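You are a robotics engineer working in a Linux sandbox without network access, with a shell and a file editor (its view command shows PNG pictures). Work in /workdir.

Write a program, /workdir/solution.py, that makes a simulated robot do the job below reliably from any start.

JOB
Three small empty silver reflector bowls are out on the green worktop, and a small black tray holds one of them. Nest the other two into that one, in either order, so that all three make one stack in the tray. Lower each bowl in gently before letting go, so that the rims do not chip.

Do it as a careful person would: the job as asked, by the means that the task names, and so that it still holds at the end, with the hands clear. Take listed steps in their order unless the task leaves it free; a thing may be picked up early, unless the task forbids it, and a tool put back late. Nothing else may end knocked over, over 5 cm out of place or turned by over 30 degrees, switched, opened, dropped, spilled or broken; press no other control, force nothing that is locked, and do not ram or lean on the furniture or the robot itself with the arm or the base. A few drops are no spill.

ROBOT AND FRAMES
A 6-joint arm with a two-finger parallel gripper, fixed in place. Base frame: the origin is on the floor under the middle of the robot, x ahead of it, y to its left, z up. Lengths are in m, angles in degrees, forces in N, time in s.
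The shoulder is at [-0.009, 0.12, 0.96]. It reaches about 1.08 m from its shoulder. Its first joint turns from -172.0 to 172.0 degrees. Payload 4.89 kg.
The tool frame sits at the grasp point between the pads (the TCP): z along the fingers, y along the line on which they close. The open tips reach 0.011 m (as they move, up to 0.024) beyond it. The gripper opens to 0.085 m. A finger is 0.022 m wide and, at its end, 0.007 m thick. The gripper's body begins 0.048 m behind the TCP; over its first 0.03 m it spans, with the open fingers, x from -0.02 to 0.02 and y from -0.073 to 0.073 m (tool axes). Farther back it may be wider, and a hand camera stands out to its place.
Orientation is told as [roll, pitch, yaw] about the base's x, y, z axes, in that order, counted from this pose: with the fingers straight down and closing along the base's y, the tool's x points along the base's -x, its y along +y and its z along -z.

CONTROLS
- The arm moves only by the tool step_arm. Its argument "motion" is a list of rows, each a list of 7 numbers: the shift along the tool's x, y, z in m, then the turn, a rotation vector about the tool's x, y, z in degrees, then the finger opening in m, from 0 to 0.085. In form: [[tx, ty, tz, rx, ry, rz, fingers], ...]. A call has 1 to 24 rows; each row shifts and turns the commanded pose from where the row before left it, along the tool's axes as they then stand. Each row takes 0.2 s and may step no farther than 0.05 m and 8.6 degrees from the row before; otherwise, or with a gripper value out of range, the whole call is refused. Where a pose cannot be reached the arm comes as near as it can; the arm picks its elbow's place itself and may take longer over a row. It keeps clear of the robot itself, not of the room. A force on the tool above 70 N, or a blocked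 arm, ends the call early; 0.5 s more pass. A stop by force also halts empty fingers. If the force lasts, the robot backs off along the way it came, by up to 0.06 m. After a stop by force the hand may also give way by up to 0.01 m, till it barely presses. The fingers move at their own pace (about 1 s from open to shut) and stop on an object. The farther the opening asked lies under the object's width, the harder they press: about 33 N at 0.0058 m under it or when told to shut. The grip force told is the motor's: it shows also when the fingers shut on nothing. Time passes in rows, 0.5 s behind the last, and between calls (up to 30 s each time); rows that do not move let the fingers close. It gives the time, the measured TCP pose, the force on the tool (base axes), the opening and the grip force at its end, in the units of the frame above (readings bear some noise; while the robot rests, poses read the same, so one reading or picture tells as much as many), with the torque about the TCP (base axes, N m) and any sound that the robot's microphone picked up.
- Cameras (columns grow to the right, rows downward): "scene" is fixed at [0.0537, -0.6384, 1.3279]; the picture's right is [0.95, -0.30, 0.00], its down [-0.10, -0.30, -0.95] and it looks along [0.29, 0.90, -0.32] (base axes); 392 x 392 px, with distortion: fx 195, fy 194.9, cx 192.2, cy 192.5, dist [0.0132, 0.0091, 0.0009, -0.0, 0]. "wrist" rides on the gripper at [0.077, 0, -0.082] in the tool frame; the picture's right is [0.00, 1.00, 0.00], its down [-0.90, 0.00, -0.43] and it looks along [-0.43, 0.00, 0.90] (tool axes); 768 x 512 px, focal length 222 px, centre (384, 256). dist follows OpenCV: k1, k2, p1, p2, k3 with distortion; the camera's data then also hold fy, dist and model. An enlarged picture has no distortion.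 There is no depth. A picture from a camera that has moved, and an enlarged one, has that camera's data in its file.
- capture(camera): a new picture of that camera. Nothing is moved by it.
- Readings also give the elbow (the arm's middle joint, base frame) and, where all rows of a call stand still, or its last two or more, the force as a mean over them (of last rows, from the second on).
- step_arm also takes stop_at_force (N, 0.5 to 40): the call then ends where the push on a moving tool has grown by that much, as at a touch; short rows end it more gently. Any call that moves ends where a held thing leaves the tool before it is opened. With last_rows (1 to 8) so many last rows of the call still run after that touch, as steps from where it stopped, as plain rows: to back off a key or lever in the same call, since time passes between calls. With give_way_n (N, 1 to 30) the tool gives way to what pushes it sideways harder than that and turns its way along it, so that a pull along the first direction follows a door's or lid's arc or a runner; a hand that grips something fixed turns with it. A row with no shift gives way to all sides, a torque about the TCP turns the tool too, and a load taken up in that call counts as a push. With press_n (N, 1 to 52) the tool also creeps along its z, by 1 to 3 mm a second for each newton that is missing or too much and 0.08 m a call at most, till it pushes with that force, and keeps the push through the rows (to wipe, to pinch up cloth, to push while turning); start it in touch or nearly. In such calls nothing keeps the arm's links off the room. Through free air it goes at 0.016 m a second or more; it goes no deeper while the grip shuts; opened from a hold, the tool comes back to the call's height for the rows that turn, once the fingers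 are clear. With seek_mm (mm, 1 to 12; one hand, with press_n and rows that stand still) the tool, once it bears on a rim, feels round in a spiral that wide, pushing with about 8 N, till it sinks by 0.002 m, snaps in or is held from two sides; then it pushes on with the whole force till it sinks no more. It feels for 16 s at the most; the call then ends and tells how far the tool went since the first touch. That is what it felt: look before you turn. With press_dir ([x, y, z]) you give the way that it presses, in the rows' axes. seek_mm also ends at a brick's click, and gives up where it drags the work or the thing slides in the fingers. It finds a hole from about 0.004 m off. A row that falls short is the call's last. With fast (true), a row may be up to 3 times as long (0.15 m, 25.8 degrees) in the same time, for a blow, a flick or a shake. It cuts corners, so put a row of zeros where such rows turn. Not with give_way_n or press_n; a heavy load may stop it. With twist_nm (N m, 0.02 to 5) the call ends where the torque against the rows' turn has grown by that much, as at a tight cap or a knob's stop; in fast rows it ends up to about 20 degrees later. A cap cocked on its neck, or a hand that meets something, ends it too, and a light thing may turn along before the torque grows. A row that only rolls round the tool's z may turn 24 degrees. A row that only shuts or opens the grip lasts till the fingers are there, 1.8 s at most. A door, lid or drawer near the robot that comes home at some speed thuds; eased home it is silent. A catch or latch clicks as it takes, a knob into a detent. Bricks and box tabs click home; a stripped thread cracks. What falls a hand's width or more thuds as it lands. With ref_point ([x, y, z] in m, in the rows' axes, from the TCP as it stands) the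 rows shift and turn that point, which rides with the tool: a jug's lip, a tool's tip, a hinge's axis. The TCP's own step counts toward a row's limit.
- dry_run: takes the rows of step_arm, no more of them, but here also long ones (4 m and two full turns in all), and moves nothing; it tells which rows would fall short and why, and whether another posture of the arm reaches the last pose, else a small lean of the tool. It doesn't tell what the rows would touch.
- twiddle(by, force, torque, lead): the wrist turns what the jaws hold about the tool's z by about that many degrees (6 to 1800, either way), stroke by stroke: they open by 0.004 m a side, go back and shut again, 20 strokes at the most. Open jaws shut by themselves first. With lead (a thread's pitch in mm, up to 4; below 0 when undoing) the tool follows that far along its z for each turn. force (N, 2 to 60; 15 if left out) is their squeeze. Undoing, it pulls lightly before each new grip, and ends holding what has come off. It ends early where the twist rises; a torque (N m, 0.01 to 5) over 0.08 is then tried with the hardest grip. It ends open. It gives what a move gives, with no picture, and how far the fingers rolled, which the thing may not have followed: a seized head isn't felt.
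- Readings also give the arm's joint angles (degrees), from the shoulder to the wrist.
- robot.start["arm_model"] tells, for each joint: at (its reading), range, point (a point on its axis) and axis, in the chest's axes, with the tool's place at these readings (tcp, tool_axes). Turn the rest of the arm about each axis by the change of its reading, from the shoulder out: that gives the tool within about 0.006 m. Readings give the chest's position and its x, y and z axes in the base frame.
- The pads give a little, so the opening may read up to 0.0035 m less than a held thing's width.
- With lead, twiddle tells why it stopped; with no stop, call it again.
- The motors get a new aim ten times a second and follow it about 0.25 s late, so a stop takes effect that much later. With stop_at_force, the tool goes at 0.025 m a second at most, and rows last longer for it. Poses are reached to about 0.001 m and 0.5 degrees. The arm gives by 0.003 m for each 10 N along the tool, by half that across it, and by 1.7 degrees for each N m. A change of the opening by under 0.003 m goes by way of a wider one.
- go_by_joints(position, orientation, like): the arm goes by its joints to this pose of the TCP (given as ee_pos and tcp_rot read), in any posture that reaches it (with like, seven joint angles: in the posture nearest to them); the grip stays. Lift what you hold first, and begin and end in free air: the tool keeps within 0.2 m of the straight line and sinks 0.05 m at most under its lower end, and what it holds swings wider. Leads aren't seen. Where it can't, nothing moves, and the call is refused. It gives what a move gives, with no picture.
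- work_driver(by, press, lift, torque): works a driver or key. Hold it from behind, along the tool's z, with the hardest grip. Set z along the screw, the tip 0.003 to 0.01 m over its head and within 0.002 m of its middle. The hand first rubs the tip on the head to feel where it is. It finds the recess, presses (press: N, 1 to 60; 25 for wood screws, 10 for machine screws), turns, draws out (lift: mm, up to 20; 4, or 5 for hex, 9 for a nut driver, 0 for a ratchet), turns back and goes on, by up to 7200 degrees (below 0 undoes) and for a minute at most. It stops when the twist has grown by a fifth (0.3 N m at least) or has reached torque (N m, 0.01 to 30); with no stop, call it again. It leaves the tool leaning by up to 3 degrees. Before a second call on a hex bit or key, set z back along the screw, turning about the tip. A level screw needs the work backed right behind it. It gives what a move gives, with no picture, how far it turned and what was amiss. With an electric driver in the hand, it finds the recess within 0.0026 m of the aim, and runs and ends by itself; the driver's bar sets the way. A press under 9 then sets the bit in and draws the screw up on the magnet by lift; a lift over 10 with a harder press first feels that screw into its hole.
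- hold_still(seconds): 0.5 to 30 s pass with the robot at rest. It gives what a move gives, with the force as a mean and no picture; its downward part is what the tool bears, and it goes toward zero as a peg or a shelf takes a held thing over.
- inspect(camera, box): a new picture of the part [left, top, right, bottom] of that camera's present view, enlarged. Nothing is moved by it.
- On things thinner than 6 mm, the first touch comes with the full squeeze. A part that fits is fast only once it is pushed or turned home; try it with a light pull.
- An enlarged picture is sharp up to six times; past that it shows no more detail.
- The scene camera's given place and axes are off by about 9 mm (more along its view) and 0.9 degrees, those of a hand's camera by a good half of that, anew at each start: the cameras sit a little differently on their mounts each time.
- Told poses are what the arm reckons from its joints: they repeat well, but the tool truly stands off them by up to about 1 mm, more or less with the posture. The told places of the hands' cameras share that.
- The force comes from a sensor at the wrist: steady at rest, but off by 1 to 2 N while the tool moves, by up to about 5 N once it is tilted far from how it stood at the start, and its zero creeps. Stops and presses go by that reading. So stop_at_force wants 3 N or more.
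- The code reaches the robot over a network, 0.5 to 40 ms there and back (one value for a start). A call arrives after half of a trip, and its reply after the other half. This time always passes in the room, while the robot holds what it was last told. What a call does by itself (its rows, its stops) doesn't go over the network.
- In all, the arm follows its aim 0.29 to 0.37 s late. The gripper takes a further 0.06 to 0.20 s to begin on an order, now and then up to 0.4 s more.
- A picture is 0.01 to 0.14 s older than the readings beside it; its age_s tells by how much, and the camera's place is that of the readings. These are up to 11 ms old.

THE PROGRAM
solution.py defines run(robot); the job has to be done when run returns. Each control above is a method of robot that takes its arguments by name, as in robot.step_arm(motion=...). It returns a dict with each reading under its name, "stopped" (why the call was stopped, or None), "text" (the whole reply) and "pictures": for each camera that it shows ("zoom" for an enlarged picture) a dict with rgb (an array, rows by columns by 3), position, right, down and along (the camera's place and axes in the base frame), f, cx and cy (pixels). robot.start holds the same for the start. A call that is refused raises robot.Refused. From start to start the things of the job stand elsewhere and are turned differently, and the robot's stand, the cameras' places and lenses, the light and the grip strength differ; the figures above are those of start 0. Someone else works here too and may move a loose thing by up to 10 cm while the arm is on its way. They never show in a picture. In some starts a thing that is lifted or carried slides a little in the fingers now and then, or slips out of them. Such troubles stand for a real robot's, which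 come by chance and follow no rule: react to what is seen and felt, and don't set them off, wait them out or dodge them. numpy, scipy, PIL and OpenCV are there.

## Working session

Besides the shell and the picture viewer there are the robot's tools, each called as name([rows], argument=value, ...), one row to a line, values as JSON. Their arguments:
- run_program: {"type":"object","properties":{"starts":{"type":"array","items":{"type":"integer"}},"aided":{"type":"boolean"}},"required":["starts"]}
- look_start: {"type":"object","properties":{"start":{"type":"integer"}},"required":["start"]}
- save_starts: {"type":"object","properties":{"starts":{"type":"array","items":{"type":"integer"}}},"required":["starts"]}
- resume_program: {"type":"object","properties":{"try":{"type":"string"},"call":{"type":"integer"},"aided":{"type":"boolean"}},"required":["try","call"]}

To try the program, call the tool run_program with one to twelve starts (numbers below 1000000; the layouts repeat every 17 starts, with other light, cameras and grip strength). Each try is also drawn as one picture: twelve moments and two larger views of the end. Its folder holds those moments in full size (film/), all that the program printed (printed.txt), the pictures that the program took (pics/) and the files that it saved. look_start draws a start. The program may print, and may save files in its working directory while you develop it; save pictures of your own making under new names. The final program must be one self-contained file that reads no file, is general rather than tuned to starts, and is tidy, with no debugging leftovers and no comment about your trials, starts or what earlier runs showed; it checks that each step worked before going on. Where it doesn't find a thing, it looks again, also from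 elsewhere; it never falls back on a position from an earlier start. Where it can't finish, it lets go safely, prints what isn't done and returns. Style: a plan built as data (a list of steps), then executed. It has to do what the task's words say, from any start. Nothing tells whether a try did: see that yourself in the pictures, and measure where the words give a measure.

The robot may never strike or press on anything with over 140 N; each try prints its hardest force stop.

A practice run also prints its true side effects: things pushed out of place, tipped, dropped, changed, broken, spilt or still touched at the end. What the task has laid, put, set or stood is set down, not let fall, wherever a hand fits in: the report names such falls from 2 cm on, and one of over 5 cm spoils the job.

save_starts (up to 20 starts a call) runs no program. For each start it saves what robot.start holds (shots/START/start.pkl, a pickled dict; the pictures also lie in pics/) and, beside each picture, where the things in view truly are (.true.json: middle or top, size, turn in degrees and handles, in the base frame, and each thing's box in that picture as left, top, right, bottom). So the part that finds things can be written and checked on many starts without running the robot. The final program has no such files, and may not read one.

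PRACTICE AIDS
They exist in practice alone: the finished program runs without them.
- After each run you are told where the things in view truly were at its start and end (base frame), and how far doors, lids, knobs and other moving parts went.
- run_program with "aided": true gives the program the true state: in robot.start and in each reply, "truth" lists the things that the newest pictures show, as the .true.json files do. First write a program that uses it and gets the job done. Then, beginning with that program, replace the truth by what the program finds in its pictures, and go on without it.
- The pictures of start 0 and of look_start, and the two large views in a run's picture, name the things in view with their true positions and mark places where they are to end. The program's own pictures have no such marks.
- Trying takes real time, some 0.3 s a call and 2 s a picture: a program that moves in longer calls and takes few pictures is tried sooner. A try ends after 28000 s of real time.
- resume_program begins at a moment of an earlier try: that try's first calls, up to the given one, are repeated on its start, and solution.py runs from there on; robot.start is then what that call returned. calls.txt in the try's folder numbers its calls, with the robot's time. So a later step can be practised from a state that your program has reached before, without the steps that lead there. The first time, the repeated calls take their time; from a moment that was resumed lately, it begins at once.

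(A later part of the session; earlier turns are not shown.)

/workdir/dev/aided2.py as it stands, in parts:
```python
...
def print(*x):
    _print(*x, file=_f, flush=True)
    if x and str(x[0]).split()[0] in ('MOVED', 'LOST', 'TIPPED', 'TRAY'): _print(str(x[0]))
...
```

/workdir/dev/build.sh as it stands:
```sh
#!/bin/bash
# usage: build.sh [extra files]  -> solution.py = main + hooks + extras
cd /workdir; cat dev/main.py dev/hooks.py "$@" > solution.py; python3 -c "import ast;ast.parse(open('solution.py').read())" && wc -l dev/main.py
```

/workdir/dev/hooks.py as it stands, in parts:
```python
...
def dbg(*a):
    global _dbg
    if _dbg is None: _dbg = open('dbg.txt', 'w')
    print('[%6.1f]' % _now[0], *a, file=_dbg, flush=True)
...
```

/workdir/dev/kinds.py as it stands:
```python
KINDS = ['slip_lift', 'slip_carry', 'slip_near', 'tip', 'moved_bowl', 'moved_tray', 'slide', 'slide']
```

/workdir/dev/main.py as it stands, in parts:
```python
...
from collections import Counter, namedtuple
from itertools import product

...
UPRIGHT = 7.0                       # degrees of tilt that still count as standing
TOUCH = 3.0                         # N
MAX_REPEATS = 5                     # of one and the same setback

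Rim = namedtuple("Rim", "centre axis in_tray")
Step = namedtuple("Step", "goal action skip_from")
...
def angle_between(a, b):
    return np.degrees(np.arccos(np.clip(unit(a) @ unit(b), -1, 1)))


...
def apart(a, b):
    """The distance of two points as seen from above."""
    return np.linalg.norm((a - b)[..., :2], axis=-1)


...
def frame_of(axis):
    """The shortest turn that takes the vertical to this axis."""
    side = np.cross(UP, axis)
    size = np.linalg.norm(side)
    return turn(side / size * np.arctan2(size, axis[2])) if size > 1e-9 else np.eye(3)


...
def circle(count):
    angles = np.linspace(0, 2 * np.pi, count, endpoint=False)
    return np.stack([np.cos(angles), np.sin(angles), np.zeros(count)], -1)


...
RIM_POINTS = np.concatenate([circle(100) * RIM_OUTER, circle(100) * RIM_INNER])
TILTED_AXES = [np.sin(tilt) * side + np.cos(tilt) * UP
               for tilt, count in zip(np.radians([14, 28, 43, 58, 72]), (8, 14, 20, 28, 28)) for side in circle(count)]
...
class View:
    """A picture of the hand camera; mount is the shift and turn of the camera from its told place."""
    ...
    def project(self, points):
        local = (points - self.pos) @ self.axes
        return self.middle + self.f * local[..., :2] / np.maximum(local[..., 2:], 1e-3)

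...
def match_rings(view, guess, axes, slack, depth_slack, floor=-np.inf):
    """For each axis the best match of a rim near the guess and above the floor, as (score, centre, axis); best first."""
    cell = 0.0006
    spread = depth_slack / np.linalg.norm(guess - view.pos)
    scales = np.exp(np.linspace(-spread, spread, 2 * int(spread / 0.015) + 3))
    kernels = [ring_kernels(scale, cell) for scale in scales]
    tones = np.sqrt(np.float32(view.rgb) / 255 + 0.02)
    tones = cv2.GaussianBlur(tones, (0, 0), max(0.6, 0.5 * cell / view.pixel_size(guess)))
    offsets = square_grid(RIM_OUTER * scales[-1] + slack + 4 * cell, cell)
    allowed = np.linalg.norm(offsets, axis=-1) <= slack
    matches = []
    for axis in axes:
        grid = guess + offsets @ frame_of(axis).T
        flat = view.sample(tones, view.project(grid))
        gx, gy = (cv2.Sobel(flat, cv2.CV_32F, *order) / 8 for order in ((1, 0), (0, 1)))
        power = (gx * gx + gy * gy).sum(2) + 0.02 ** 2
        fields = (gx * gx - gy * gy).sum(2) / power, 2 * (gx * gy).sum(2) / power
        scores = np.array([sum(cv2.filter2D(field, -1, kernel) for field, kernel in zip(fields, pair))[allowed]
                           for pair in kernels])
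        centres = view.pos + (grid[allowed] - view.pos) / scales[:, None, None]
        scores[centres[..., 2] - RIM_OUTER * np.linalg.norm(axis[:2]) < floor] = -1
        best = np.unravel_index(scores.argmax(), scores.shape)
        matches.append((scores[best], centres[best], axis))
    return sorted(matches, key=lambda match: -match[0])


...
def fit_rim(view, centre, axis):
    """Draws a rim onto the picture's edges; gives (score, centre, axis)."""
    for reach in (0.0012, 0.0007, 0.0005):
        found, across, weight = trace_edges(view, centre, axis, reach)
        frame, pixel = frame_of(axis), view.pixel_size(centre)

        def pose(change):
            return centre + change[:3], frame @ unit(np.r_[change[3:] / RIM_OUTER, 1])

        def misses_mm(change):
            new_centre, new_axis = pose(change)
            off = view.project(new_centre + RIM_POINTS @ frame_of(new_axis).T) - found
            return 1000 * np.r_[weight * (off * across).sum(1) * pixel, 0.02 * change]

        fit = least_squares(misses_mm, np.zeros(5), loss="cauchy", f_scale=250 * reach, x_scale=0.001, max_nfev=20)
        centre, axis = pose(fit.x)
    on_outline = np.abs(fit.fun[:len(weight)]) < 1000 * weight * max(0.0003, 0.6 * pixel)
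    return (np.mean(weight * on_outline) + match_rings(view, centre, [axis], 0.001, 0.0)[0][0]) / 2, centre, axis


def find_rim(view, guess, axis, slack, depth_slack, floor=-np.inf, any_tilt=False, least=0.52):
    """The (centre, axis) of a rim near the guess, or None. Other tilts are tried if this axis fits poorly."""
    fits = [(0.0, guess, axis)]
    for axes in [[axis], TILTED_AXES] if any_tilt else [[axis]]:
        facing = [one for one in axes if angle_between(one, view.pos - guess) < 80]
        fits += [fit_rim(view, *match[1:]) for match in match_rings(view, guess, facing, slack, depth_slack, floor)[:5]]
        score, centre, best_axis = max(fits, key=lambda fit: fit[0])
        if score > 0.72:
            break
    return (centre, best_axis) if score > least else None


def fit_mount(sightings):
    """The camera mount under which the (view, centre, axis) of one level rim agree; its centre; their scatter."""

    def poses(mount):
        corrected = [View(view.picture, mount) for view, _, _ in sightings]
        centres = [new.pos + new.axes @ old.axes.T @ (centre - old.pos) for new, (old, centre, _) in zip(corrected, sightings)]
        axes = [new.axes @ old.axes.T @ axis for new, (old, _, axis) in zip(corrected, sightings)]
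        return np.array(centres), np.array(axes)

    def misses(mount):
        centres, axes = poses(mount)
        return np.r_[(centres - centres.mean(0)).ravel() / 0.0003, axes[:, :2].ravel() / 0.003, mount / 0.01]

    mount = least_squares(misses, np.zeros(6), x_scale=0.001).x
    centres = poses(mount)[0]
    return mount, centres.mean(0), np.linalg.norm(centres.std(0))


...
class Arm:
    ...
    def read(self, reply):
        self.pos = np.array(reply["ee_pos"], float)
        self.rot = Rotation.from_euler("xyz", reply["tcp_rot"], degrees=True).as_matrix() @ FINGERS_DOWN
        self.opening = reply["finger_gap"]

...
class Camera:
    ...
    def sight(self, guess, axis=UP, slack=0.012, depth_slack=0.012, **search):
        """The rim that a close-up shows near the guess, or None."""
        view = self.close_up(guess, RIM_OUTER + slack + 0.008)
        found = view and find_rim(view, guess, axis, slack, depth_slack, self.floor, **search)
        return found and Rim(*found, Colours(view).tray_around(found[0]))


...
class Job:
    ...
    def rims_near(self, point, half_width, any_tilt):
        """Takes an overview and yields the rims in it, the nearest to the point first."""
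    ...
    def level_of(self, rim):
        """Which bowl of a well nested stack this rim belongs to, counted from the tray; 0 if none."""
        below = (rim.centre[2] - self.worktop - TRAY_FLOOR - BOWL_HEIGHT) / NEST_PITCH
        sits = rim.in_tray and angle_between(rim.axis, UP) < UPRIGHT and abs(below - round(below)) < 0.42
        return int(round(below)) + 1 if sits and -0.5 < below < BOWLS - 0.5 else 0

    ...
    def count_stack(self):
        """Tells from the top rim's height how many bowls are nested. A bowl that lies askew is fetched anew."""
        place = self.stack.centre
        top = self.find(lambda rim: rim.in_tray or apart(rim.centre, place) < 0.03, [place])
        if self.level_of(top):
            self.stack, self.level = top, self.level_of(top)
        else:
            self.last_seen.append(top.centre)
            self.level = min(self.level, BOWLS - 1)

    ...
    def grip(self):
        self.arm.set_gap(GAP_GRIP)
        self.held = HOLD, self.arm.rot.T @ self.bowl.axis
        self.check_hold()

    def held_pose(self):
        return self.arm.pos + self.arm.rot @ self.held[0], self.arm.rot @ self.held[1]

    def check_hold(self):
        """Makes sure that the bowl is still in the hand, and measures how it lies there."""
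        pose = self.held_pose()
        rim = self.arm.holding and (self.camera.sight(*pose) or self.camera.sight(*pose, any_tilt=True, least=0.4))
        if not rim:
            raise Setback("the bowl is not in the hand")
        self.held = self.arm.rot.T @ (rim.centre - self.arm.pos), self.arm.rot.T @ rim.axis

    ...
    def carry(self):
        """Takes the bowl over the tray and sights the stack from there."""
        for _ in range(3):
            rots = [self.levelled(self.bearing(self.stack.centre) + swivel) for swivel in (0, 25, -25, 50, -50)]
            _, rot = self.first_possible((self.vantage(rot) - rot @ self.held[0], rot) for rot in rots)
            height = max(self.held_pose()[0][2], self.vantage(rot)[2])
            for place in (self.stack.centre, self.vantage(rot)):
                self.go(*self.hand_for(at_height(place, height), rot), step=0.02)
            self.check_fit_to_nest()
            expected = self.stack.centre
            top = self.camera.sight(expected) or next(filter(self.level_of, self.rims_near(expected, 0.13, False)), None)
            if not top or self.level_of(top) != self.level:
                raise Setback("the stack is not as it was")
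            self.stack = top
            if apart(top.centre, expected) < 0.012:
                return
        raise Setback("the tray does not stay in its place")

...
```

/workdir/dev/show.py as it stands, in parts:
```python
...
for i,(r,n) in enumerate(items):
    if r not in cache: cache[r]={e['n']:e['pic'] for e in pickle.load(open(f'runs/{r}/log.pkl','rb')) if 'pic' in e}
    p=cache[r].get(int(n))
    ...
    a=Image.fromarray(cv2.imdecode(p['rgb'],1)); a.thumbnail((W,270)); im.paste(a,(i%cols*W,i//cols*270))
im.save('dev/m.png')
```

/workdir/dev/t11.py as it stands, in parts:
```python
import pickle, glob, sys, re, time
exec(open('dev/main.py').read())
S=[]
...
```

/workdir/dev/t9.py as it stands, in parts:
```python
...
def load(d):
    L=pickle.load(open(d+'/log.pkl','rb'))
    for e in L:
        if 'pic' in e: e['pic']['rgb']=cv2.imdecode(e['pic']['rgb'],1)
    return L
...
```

```bash
cd /workdir && awk '/INJECT/{f=1} /SETBACK/{if(f){print;exit}} f' runs/015_start500134/dbg.txt | cut -c1-170; awk '/INJECT/{f=1} f' runs/015_start500130/dbg.txt | grep  "STEP\|SETBACK\|rim NO\|tilt [1-9][0-9]" | cut -c1-150 | head -30
```

```text
[  59.9] INJECT moved_tray 3 0.013 az 153
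[  64.0]    #60 step 16  [0.6376, 0.5869, 0.8468] [-0.7, -0.2, 45.7] F [-0.3, 0.3, 0.5] gap 0.0439 8.2  
[  65.3]    #61 step 3  [0.6575, 0.6081, 0.848] [-0.6, -0.5, 45.6] F [-0.6, 0.5, 0.3] gap 0.0439 8.1  
[  65.3]    #62 inspect [291, 221, 448, 348]
[  65.3]       rim OK 0.79 
[  65.3]   sight [0.6575 0.6077 0.8316] -> (array([0.6578, 0.6075, 0.8318]), 'tilt 0.3 az -154', True) cpu 0.2
[  65.3]   HELD [ 0.3 -0.5 -0.8] tilt 0.3 inhand 0.6
[  65.3]    #63 inspect [303, 153, 439, 282]
[  65.3]       rim OK 0.56 
[  65.3]   sight [0.6387 0.5872 0.7973] -> (array([0.6466, 0.5812, 0.8044]), 'tilt 4.4 az 86', True) cpu 0.1
[  65.3] SETBACK the stack is not as it was
[  63.8] SETBACK the bowl did not come up
[  66.2] STEP count the bowls in the tray
[  68.0] STEP find bowl 3
[  73.8]       rim NO 0.3 
[  77.1]       rim NO 0.28 
[  79.4]       rim NO 0.32 
[  79.4]       rim NO 0.22 
[  79.4]       rim NO 0.24 
[  82.8]       rim NO 0.1 
[  82.8]       rim NO 0.09 
[  88.5]       rim NO 0.13 
[  91.6]       rim NO 0.33 
[  91.6]       rim NO 0.29 
[  95.2]       rim NO 0.13 
[  95.2]       rim NO 0.09 
[ 100.9]       rim NO 0.14 
[ 107.4]       rim NO 0.3 [0.26, 0.3, 0.27, 0.27, 0.28, 0.29]
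[ 121.6]       rim NO 0.31 [0.24, 0.31, 0.29, 0.29, 0.28, 0.26]
[ 121.6]       rim NO 0.04 [0.04, 0.03, 0.04, 0.04, 0.04, 0.03]
[ 136.2]       rim NO 0.31 [0.31, 0.31, 0.3, 0.29, 0.3, 0.3]
[ 145.6]   sight [0.4494 0.7219 0.7868] -> (array([0.4506, 0.7227, 0.781 ]), 'tilt 58.6 az 92', False) cpu 6.6
[ 145.6] STEP make sure that bowl 3 is not upside down
[ 145.6] STEP set the fingers round bowl 3
[ 154.5]   sight [0.4506 0.7227 0.781 ] -> (array([0.451 , 0.7228, 0.7798]), 'tilt 60.4 az 92', False) cpu 0.1
[ 156.8]   sight [0.451  0.7228 0.7798] -> (array([0.4508, 0.7228, 0.7798]), 'tilt 61.0 az 92', False) cpu 0.1
[ 156.8] STEP grip bowl 3
[ 158.8]   sight [0.4518 0.7234 0.7793] -> (array([0.4521, 0.7223, 0.7806]), 'tilt 59.5 az 94', False) cpu 0.2
[ 158.8]   HELD [-1.5  0.3 -1. ] tilt 59.5 inhand 42.9
[ 158.8] STEP lift bowl 3
[ 160.7]   sight [0.4508 0.7228 0.832 ] -> (array([0.451 , 0.7228, 0.8316]), 'tilt 60.5 az 94', False) cpu 0.2
```

```bash
cd /workdir && awk '/STEP grip bowl 2/{f=1} f' runs/015_start500135/dbg.txt | grep -v "inspect\|capture\|rim OK\|sight" | cut -c1-170 | head -72; grep -n "inspect" runs/015_start500135/dbg.txt | sed -n 9,28p | cut -c1-40 | tr '\n' ' '
```

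```text
[  28.7] STEP grip bowl 2
[  30.4]    #30 step 1  [0.4826, 0.6016, 0.8027] [-0.2, -0.1, 54.9] F [0.1, -0.3, 0.0] gap 0.0437 12.4  
[  30.4]   HELD [-0.1  0.3 -0.3] tilt 0.2 inhand 0.3
[  30.4] STEP lift bowl 2
[  32.2]    #32 step 5  [0.4823, 0.6015, 0.8413] [-0.2, -0.1, 54.9] F [-0.2, -0.2, -0.5] gap 0.0437 12.2  
[  32.2]   HELD [ 0.1 -0.3 -0.2] tilt 0.2 inhand 0.4
[  32.2] STEP carry bowl 2 to the tray
[  35.0]    #34 step 10  [0.6511, 0.5803, 0.8413] [-0.3, -0.6, 44.7] F [-0.1, -0.1, -0.1] gap 0.0427 11.1  
[  36.2]    #35 step 3  [0.6705, 0.6, 0.8414] [-0.4, -0.6, 44.7] F [-0.1, -0.3, 0.2] gap 0.0427 10.6  
[  36.2]   HELD [ 0.6  0.1 -3.6] tilt 1.9 inhand 2.1
[  36.2] STEP lower bowl 2 into the stack
[  37.7]    #38 step 3  [0.651, 0.5819, 0.8374] [-1.8, 0.3, 44.7] F [0.0, 0.2, 0.1] gap 0.0427 9.9  
[  37.7]   HELD [ 1.1  0.  -3.3] tilt 0.9 inhand 2.1
[  39.7]    #40 step 6 3.0 [0.6523, 0.5815, 0.8173] [-2.0, 0.8, 44.7] F [-0.2, -0.3, -0.1] gap 0.0427 10.6  
[  39.7]   HELD [ 1.   0.1 -3.4] tilt 0.3 inhand 2.0
[  43.6]    #42 step 24 3.0 [0.6523, 0.5814, 0.8122] [-2.0, 0.8, 44.7] F [0.0, 0.2, 0.8] gap 0.0427 10.2 stopped in row 16: the force on the tool changed by as much as wa
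[  43.6]   HELD [ 5.4  0.5 -6.4] tilt 4.9 inhand 5.8
[  43.6] SETBACK the bowl does not sit in the stack
[  45.0]    #44 step 3  [0.6522, 0.5816, 0.8348] [-2.0, 0.8, 44.7] F [-0.3, 0.2, 0.2] gap 0.0427 11.0  
[  46.6]    #46 step 2  [0.6522, 0.5816, 0.8347] [-2.0, 0.8, 44.7] F [-0.3, 0.0, -0.1] gap 0.0427 10.4  
[  48.4]    #47 step 6  [0.6829, 0.4911, 0.8341] [-1.4, 5.4, 38.2] F [-0.4, 0.0, 0.0] gap 0.0427 10.0  
[  50.6]    #48 step 8 3.0 [0.6824, 0.4913, 0.8028] [-1.5, 5.4, 38.2] F [-0.4, 0.0, -0.1] gap 0.0427 10.4  
[  52.9]    #49 step 22 3.0 [0.6825, 0.4914, 0.7998] [-1.5, 5.4, 38.2] F [-0.1, -0.3, 0.8] gap 0.0427 10.9 stopped in row 9: the force on the tool changed by as much as w
[  52.9]   PUTDOWN [0.6774 0.4876 0.7897] cpu 0.6
[  54.1]    #50 step 1  [0.6825, 0.4914, 0.7998] [-1.5, 5.4, 38.2] F [0.1, -0.2, 0.1] gap 0.0563 0.0  
[  55.7]    #51 step 5  [0.6827, 0.4909, 0.8705] [-1.5, 5.4, 38.2] F [-0.1, -0.3, -0.4] gap 0.0563 0.0  
[  55.7] STEP count the bowls in the tray
[  57.2]    #52 step 4  [0.652, 0.5806, 0.9113] [0.3, 0.1, 44.4] F [-0.3, -0.4, -0.2] gap 0.0563 0.0  
[  57.2]   LEVEL 1 rise -0.0 tilt 0.1
[  57.2] STEP find bowl 2
[  58.8]    #55 step 4  [0.6779, 0.4869, 0.9116] [0.4, 0.0, 38.1] F [-0.3, -0.2, -0.1] gap 0.0563 0.0  
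[  58.8] STEP make sure that bowl 2 is not upside down
[  58.8] STEP set the fingers round bowl 2
[  58.8]   GRASP swivel 45 lean 0 cpu 0.1
[  61.1]    #58 step 7  [0.6802, 0.4878, 0.8777] [0.4, 0.1, 82.8] F [-0.2, -0.1, 0.2] gap 0.0563 0.0  
[  62.4]    #59 step 3  [0.6793, 0.4883, 0.838] [0.2, 0.0, 82.9] F [0.0, -0.1, 0.3] gap 0.0563 0.1  
[  64.9]    #61 step 9 4.0 [0.6791, 0.4884, 0.8026] [0.2, 0.0, 82.9] F [-0.1, -0.1, 0.0] gap 0.0563 0.1  
[  64.9] STEP grip bowl 2
[  66.3]    #63 step 1  [0.6791, 0.4884, 0.8026] [0.2, 0.0, 82.9] F [0.0, -0.3, 0.2] gap 0.0427 9.2  
[  66.3]   HELD [ 0.1 -0.  -0.2] tilt 0.4 inhand 0.6
[  66.3] STEP lift bowl 2
[  68.0]    #65 step 5  [0.6798, 0.488, 0.8413] [0.2, 0.0, 82.9] F [-0.6, -0.2, -0.5] gap 0.0427 9.4  
[  68.0]   HELD [ 0.   0.2 -0.3] tilt 0.4 inhand 0.6
[  68.0] STEP carry bowl 2 to the tray
[  70.0]    #67 step 6  [0.6526, 0.5792, 0.8412] [0.9, 0.2, 44.2] F [0.2, -0.4, 0.0] gap 0.0427 8.9  
[  71.2]    #68 step 3  [0.6723, 0.5982, 0.8414] [0.9, 0.2, 44.2] F [-0.2, -0.4, 0.0] gap 0.0427 8.9  
[  71.2]   HELD [ 0.  -0.1 -0.1] tilt 0.5 inhand 0.6
[  71.2] STEP lower bowl 2 into the stack
[  72.7]    #71 step 3  [0.652, 0.5795, 0.8415] [0.9, 0.1, 44.2] F [-0.1, -0.1, 0.1] gap 0.0427 9.2  
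[  72.7]   HELD [-0.1 -0.  -0.1] tilt 0.4 inhand 0.5
[  74.9]    #73 step 7 3.0 [0.6528, 0.5792, 0.821] [0.9, 0.2, 44.2] F [0.1, 0.1, 0.4] gap 0.0427 9.1  
[  74.9]   HELD [-0.2  0.1  0.1] tilt 0.5 inhand 0.6
[  79.2]    #75 step 24 3.0 [0.6527, 0.5795, 0.8142] [0.9, 0.2, 44.2] F [-0.3, -0.1, 0.7] gap 0.0427 9.1 stopped in row 18: the force on the tool changed by as much as wa
[  79.2]   HELD [ 5.   0.1 -3.9] tilt 2.4 inhand 2.7
[  79.2] SETBACK the bowl does not sit in the stack
[  80.6]    #77 step 3  [0.6526, 0.5794, 0.837] [0.9, 0.2, 44.2] F [-0.2, -0.4, -0.2] gap 0.0427 9.0  
[  82.1]    #79 step 2  [0.6527, 0.5794, 0.8369] [0.9, 0.2, 44.2] F [-0.1, -0.1, 0.0] gap 0.0427 8.7  
[  84.0]    #80 step 6  [0.6529, 0.4888, 0.8367] [0.6, 2.2, 39.6] F [-0.2, 0.0, 0.2] gap 0.0427 9.1  
[  86.2]    #81 step 8 3.0 [0.6529, 0.4892, 0.8045] [0.5, 2.2, 39.6] F [-0.4, -0.5, -0.1] gap 0.0427 9.4  
[  87.8]    #82 step 22 3.0 [0.6528, 0.4891, 0.8031] [0.5, 2.2, 39.6] F [-0.4, -0.1, 0.2] gap 0.0427 8.9 stopped in row 5: the force on the tool changed by as much as was
[  87.8]   PUTDOWN [0.6484 0.4858 0.7902] cpu 0.6
[  89.0]    #83 step 1  [0.6528, 0.4891, 0.8031] [0.5, 2.2, 39.6] F [-0.3, -0.3, 0.1] gap 0.0563 0.0  
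[  90.6]    #84 step 5  [0.6535, 0.4887, 0.8703] [0.5, 2.2, 39.6] F [-0.3, -0.3, -0.2] gap 0.0563 0.0  
[  90.6] STEP count the bowls in the tray
[  92.1]    #85 step 4  [0.653, 0.5795, 0.9118] [0.1, 0.3, 44.4] F [0.2, -0.2, 0.1] gap 0.0563 0.1  
[  92.1]   LEVEL 1 rise -0.3 tilt 0.2
[  92.1] STEP find bowl 2
[  93.7]    #88 step 4  [0.6491, 0.4851, 0.9114] [0.3, 0.1, 39.6] F [0.1, 0.0, 0.2] gap 0.0563 0.0  
[  93.7] STEP make sure that bowl 2 is not upside down
[  93.7] STEP set the fingers round bowl 2
[  93.7]   GRASP swivel 0 lean 21 cpu 0.1
[  95.7]    #91 step 5  [0.6472, 0.484, 0.8371] [0.1, -20.9, 39.6] F [0.0, 0.1, 0.3] gap 0.0563 0.1  
32:[  15.9]    #17 inspect [313, 187, 44 35:[  19.1]    #19 inspect [314, 192, 45 41:[  22.2]    #22 inspect [327, 184, 42 48:[  24.4]    #25 inspect [330, 192, 43 55:[  26.1]    #27 inspect [317, 203, 44 59:[  28.7]    #29 inspect [308, 232, 44 64:[  30.4]    #31 inspect [295, 216, 45 70:[  32.2]    #33 inspect [295, 216, 46 77:[  36.2]    #36 inspect [291, 219, 45 81:[  36.2]    #37 inspect [304, 147, 44 86:[  37.7]    #39 inspect [290, 220, 46 91:[  39.7]    #41 inspect [290, 218, 46 96:[  43.6]    #43 inspect [290, 219, 46 113:[  57.2]    #54 inspect [326, 183, 4 120:[  58.8]    #57 inspect [326, 182, 4 128:[  62.4]    #60 inspect [316, 203, 4 132:[  64.9]    #62 inspect [308, 231, 4 137:[  66.3]    #64 inspect [294, 216, 4 143:[  68.0]    #66 inspect [294, 216, 4 150:[  71.2]    #69 inspect [292, 218, 4 
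```

```bash
cd /workdir && cat > dev/ov.py <<'E'
# usage: ov.py run n n n ...  overlays the fitted rim (from dbg.txt) on the close-ups
import sys, re, pickle, cv2, numpy as np
sys.path.insert(0,'dev'); import main as M
r=sys.argv[1]; log=pickle.load(open(f'runs/{r}/log.pkl','rb')); t=open(f'runs/{r}/dbg.txt').read()
mount=[e['mount'] for e in log if 'mount' in e][-1]; pics={e['n']:e['pic'] for e in log if 'pic' in e}
tiles=[]
for n in map(int,sys.argv[2:]):
    p=dict(pics[n]); p['rgb']=cv2.imdecode(p['rgb'],1); v=M.View(p,mount); im=p['rgb'].copy()
    part=t[t.index('#%d inspect'%n):]; m=re.search(r"rim (\w+) (\S+).*\n.*-> (?:None|\(array\(\[(.*?)\]\), 'tilt (\S+) az (\S+?)')",part)
    if m.group(3):
        c=np.array([float(x) for x in m.group(3).split(',')]); ti,az=np.radians([float(m.group(4)),float(m.group(5))])
        ax=np.array([np.sin(ti)*np.cos(az),np.sin(ti)*np.sin(az),np.cos(ti)])
        for q in v.project(c+M.RIM_POINTS[::2]@M.frame_of(ax).T): cv2.circle(im,tuple(np.round(q*8).astype(int)),10,(255,0,0),-1,cv2.LINE_AA,3)
    cv2.putText(im,'%d %s'%(n,m.group(2)),(8,30),0,1,(255,255,0),2); tiles.append(cv2.resize(im,(600,400),interpolation=cv2.INTER_AREA))
tiles+=[tiles[0]*0]*(len(tiles)%2)
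cv2.imwrite('dev/m.png',np.vstack([np.hstack(tiles[i:i+2]) for i in range(0,len(tiles),2)])[...,::-1])
E
python3 dev/ov.py 015_start500135 33 36 41 43 74 76
```

```text
(no output)
```

View /workdir/dev/m.png

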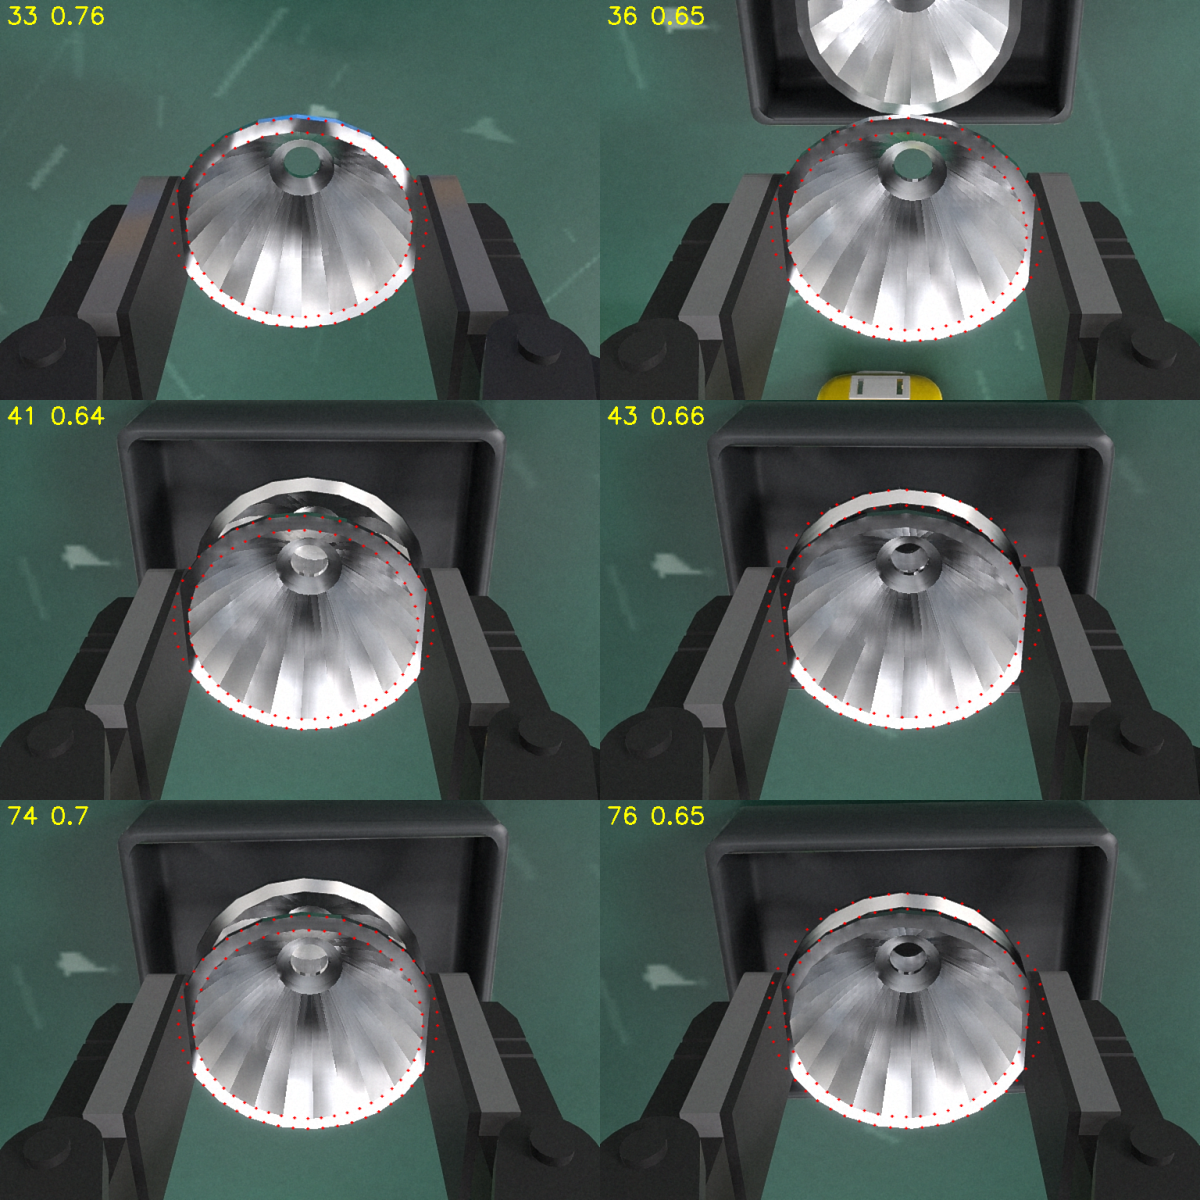

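```bash
cd /workdir && cat > dev/slides.py <<'E'
import glob,re,sys,numpy as np
n=0
for f in sorted(glob.glob(sys.argv[1]+'/dbg.txt')):
    prev=None; step=''
    for l in open(f):
        if 'STEP' in l:
            step=l.split('STEP')[1].strip()
            if step.startswith('grip'): prev=None; n+=1
        m=re.search(r'HELD \[(.*?)\] tilt \S+ inhand (\S+)',l)
        if m:
            h=np.array([float(v) for v in m.group(1).split()]+[float(m.group(2))])
            if prev is not None and (np.linalg.norm(h[:3]-prev[:3])>1.3 or abs(h[3]-prev[3])>1.5): print(f.split('/')[1], step, (h-prev).round(1))
            prev=h
print(n,'grips')
E
python3 dev/slides.py 'runs/0[01][0-9]_*'
cat > dev/t12.py <<'E'
import sys, re, glob, pickle, cv2, numpy as np
sys.path.insert(0,'dev'); import main as M
from multiprocessing import Pool
def work(d):
    log=pickle.load(open(d+'/log.pkl','rb')); t=open(d+'/dbg.txt').read(); out=[]
    mount=[e['mount'] for e in log if 'mount' in e][-1]; pics={e['n']:e['pic'] for e in log if 'pic' in e}
    for m in re.finditer(r"#(\d+) inspect.*\n.*rim OK (\S+) \n.*sight \[(.*?)\] -> \(array\(\[(.*?)\]\), 'tilt (\S+) az (\S+?)'.*\n(.*)",t):
        if 'HELD' not in m.group(7) or float(m.group(5))>6: continue
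        n=int(m.group(1)); p=dict(pics[n]); p['rgb']=cv2.imdecode(p['rgb'],1); v=M.View(p,mount)
        g=np.array([float(x) for x in m.group(3).split()]); c=np.array([float(x) for x in m.group(4).split(',')])
        s,c2,a=M.fit_rim(v,g,M.UP)
        out.append((d[5:],n,float(m.group(2)),round(s,2),round(1000*np.linalg.norm(c-g),1),round(1000*np.linalg.norm(c2-g),1),round(1000*np.linalg.norm(c2-c),1)))
    return out
R=sum(Pool(4).map(work,sorted(glob.glob('runs/00[78]_*')+glob.glob('runs/015_*'))),[])
print(len(R),'min wide',min(r[2] for r in R))
for r in R:
    if r[6]>1.0 or r[2]<0.62: print(r)
E
OMP_NUM_THREADS=1 python3 dev/t12.py
```

```text
008_start108 carry bowl 2 to the tray [ 1.3 -0.3 -0.1  0.3]
009_start121 carry bowl 3 to the tray [ 2.2 -0.1 -1.4 -3.4]
009_start121 carry bowl 3 to the tray [-0.9 -0.4  1.   1.8]
009_start125 lift bowl 2 [-4.7 -1.6  6.   2.1]
009_start125 carry bowl 2 to the tray [ 5.9 -0.7 -9.4  1.4]
009_start125 lower bowl 2 into the stack [ 0.2 -0.1 -1.2  3.2]
012_start116 carry bowl 2 to the tray [-8.6  0.3  9.6  1.8]
012_start116 lower bowl 2 into the stack [ 4.3  1.5 -6.3  1.5]
012_start116 carry bowl 3 to the tray [ 0.7  0.  -1.4 -1.6]
015_start500131 carry bowl 3 to the tray [ 2.3 -0.3 -0.6 -1.4]
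015_start500135 carry bowl 2 to the tray [ 0.5  0.4 -3.4  1.7]
015_start500135 lower bowl 2 into the stack [ 4.4  0.4 -3.   3.8]
015_start500135 lower bowl 2 into the stack [ 5.2  0.  -4.   2.1]
015_start500135 carry bowl 3 to the tray [ 1.   0.  -2.  -2.1]
108 grips
170 min wide 0.64
('015_start500127', 63, 0.84, np.float32(0.66), np.float64(1.3), np.float64(1.5), np.float64(1.3))
('015_start500131', 57, 0.9, np.float32(0.18), np.float64(5.7), np.float64(2.3), np.float64(7.2))
('015_start500131', 84, 0.92, np.float32(0.7), np.float64(2.4), np.float64(1.5), np.float64(3.4))
('015_start500135', 36, 0.65, np.float32(0.47), np.float64(3.5), np.float64(0.9), np.float64(4.0))
('015_start500135', 43, 0.66, np.float32(0.66), np.float64(5.3), np.float64(0.3), np.float64(5.4))
('015_start500135', 76, 0.65, np.float32(0.71), np.float64(6.5), np.float64(0.2), np.float64(6.5))
('015_start500135', 128, 0.8, np.float32(0.62), np.float64(2.2), np.float64(0.4), np.float64(2.5))
('015_start500137', 59, 0.84, np.float32(0.13), np.float64(5.1), np.float64(5.0), np.float64(4.8))
```

```bash
cd /workdir && awk '/STEP grip bowl 2/{f=1} /STEP let go/{f=0} f' runs/012_start116/dbg.txt | grep "inspect\|rim \|HELD\|SEAT\|STEP" | cut -c1-100 | head -40;  awk '/INJECT/{g=1} /STEP grip bowl 2/{if(g)f=1} /STEP let go/{f=0} f' runs/009_start125/dbg.txt | grep "inspect\|rim \|HELD\|SEAT" | cut -c1-100 | head -24
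```

```text
[ 123.2] STEP grip bowl 2
[ 124.8]    #54 inspect [312, 226, 464, 380]
[ 124.8]       rim OK 0.56 
[ 124.8]   HELD [ 4.2 -1.5 -2.3] tilt 59.2 inhand 20.0
[ 124.8] STEP lift bowl 2
[ 126.5]    #56 inspect [307, 221, 464, 379]
[ 126.5]       rim NO 0.48 
[ 126.5]    #57 inspect [307, 221, 464, 379]
[ 126.5]       rim OK 0.48 [0.48, 0.47, 0.44, 0.42, 0.37, 0.38]
[ 126.5]   HELD [ 4.3 -1.3 -2.3] tilt 59.5 inhand 20.3
[ 126.5] STEP carry bowl 2 to the tray
[ 139.3]    #61 inspect [304, 234, 469, 332]
[ 139.3]       rim OK 0.69 
[ 139.3]   HELD [-4.3 -1.   7.3] tilt 2.3 inhand 22.1
[ 139.3]    #62 inspect [307, 128, 467, 263]
[ 139.3]       rim OK 0.9 
[ 139.3] STEP lower bowl 2 into the stack
[ 141.0]    #64 inspect [312, 246, 461, 331]
[ 141.0]       rim OK 0.84 
[ 141.0]   HELD [0.  0.5 1. ] tilt 2.0 inhand 23.6
[ 143.4]    #66 inspect [310, 243, 468, 334]
[ 143.4]       rim OK 0.85 
[ 143.4]   HELD [0.2 0.2 1.2] tilt 0.0 inhand 23.7
[ 148.0]    #68 inspect [309, 243, 468, 334]
[ 148.0]       rim OK 0.86 
[ 148.0]   HELD [0.3 0.2 0.8] tilt 0.0 inhand 23.6
[ 148.0]   SEAT [-1.1 -0.5  0.2]
[  65.6]    #53 inspect [314, 231, 470, 393]
[  65.6]       rim OK 0.53 
[  65.6]   HELD [ 2.4  2.8 -0.8] tilt 56.4 inhand 14.1
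[  67.7]    #55 inspect [318, 228, 477, 392]
[  67.7]       rim NO 0.5 
[  67.7]    #56 inspect [318, 228, 477, 392]
[  67.7]       rim OK 0.53 [0.51, 0.53, 0.5, 0.44, 0.42, 0.35]
[  67.7]   HELD [-2.3  1.2  5.2] tilt 58.5 inhand 16.2
[  78.6]    #59 inspect [317, 244, 471, 339]
[  78.6]       rim OK 0.88 
[  78.6]   HELD [ 3.6  0.5 -4.2] tilt 2.6 inhand 17.6
[  83.8]    #64 inspect [311, 239, 477, 344]
[  83.8]       rim OK 0.82 
[  83.8]   HELD [ 3.6  0.1 -4.1] tilt 0.3 inhand 17.6
[  95.0]    #71 inspect [338, 192, 435, 282]
[  95.0]       rim OK 0.87 
[  96.8]    #74 inspect [338, 188, 437, 281]
[  96.8]       rim OK 0.86 
[  98.5]    #76 inspect [331, 214, 451, 319]
[  98.5]       rim OK 0.92 
[ 101.0]    #78 inspect [326, 244, 458, 352]
[ 101.0]       rim OK 0.95 
[ 103.0]    #80 inspect [314, 230, 471, 359]
[ 103.0]       rim OK 0.8 
```

```bash
cd /workdir && python3 dev/ov.py 012_start116 54 57 61 64
```

```text
(no output)
```

View /workdir/dev/m.png

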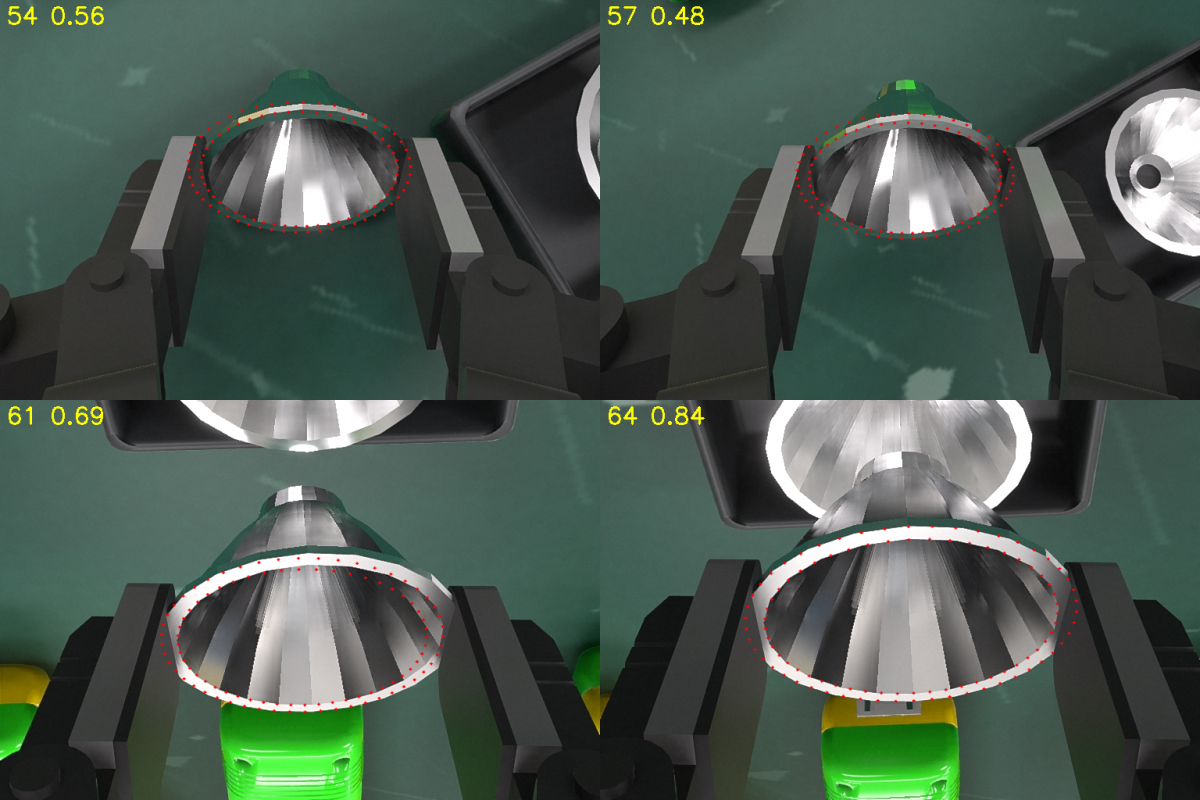

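```bash
cd /workdir && python3 - <<'E'
p='dev/main.py'; s=open(p).read()
def rep(a,b,n=1):
    global s
    assert s.count(a)==n,(s.count(a),a)
    s=s.replace(a,b)
a=s.index("def find_rim("); b=s.index("def fit_mount(")
s=s[:a]+'''def find_rim(view, guess, axis, slack, depth_slack, floor=-np.inf, any_tilt=False, least=0.52):
    """The (centre, axis) of a rim near the guess, or None.

    Arcs of two nested rims can pass for one rim, so a fit elsewhere has to be clearly better than that at the guess.
    """
    expected = fit_rim(view, guess, axis)

    def improved(best, around, axes):
        facing = [one for one in axes if angle_between(one, view.pos - around) < 80]
        fits = [fit_rim(view, *match[1:]) for match in match_rings(view, around, facing, slack, depth_slack, floor)[:5]]
        return max([best] + fits, key=lambda fit: fit.score + 0.08 * (apart(fit.centre, expected.centre) < 0.001))

    best = improved(expected, guess, [axis])
    if best.score < SURE_FIT and any_tilt:
        best = improved(best, guess, TILTED_AXES)
    if best.score < SURE_FIT:
        best = improved(best, best.centre, [best.axis])
    return best[1:] if best.score > least else None


'''+s[b:]
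rep('''    """Draws a rim onto the picture's edges; gives (score, centre, axis)."""''','''    """Draws a rim onto the picture's edges; the score tells how much of it they bear out."""''')
rep("""    return (np.mean(weight * on_outline) + match_rings(view, centre, [axis], 0.001, 0.0)[0][0]) / 2, centre, axis
""","""    score = (np.mean(weight * on_outline) + match_rings(view, centre, [axis], 0.001, 0.0)[0].score) / 2
    return Fit(score, centre, axis)
""")
rep("matches.append((scores[best], centres[best], axis))","matches.append(Fit(scores[best], centres[best], axis))")
rep("key=lambda match: -match[0])","key=lambda match: -match.score)")
rep('''"""For each axis the best match of a rim near the guess and above the floor, as (score, centre, axis); best first."""''','''"""For each axis the best match of a rim near the guess and above the floor, the best first."""''')
rep('Rim = namedtuple(','Fit = namedtuple("Fit", "score centre axis")\nRim = namedtuple(')
rep("TOUCH = 3.0 ","SURE_FIT = 0.72                     # a rim that scores this well needs no further search\nTOUCH = 3.0 ")
rep("from itertools import product","from itertools import chain, product")
rep("""            top = self.camera.sight(expected) or next(filter(self.level_of, self.rims_near(expected, 0.13, False)), None)
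            if not top or self.level_of(top) != self.level:
""","""            rims = chain([self.camera.sight(expected)], self.rims_near(expected, 0.13, any_tilt=False))
            top = next((rim for rim in rims if rim and self.level_of(rim) == self.level), None)
            if top is None:
""")
rep("self.stack, self.level = top, self.level_of(top)","self.stack, self.level = top, min(self.level_of(top), self.level + 1)")
rep("""        self.check_hold()
        miss = self.held_pose()[0] - seat
        if not touched or np.linalg.norm(miss[:2]) > 0.005 or abs(miss[2]) > 0.004:
""","""        if not (touched and self.arm.holding and abs(self.held_pose()[0][2] - seat[2]) < 0.004):
""")
open(p,'w').write(s)
E
cat > dev/t13.py <<'E'
# replay logged sightings through the present find_rim and list where the result differs
import sys, re, glob, pickle, cv2, numpy as np
sys.path.insert(0,'dev'); import main as M
from multiprocessing import Pool
def work(d):
    log=pickle.load(open(d+'/log.pkl','rb')); t=open(d+'/dbg.txt').read(); out=[]
    mount=[e['mount'] for e in log if 'mount' in e][-1]; pics={e['n']:e['pic'] for e in log if 'pic' in e}
    if 'mount [' in t: t=t[t.index('mount ['):]
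    for m in re.finditer(r"#(\d+) inspect.*\n.*rim (\w+) (\S+) \n.*sight \[(.*?)\] -> (?:None|\(array\(\[(.*?)\]\), 'tilt (\S+) az (\S+?)').*\n(.*)",t):
        if m.group(5) and float(m.group(6))>6: continue
        n=int(m.group(1)); p=dict(pics[n]); p['rgb']=cv2.imdecode(p['rgb'],1); v=M.View(p,mount)
        g=np.array([float(x) for x in m.group(4).split()]); c=m.group(5) and np.array([float(x) for x in m.group(5).split(',')])
        spot=abs(g[2]-0.7864)<0.0012 and 'HELD' not in m.group(8)
        r=M.find_rim(v,g,M.UP,*((0.018,0.03) if spot else (0.012,0.012)),0.758)
        if (r is None)!=(c is None) or (r and np.linalg.norm(r[0]-c)>0.001): out.append((d[5:],n,m.group(3),'guess',g,'old',c,'new',r and r[0].round(4),r and round(float(M.fit_rim(v,*r)[0]),2)))
        else: out.append(None)
    return out
R=sum(Pool(4).map(work,sorted(sum((glob.glob(a) for a in sys.argv[1:]),[]))),[])
print(len(R))
for r in R:
    if r: print(*r)
E
nproc; time OMP_NUM_THREADS=1 python3 dev/t13.py 'runs/008_*' 'runs/012_*' 'runs/015_*'
```

```text
2
401
012_start116 61 0.69 guess [0.7445 0.5989 0.8249] old [0.7528 0.6066 0.8189] new [0.747  0.6031 0.8231] 0.84
015_start500134 63 0.56 guess [0.6387 0.5872 0.7973] old [0.6466 0.5812 0.8044] new [0.6503 0.5814 0.7973] 0.76
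015_start500135 43 0.66 guess [0.6518 0.5803 0.7987] old [0.6483 0.5776 0.8016] new [0.6519 0.5805 0.7987] 0.66
015_start500135 76 0.65 guess [0.6525 0.5799 0.7971] old [0.6489 0.5763 0.8011] new [0.6525 0.5797 0.797 ] 0.71
real	0m33.113s
user	0m59.493s
sys	0m3.122s
```

```bash
cd /workdir
cp dev/main.py dev/main_v2.py
echo "KINDS = ['tip', 'tip', 'slip_carry', 'slip_near', 'slip_near', 'moved_bowl']" > dev/kinds.py
dev/build.sh dev/inject.py dev/kinds.py
```

```text
849 dev/main.py
```

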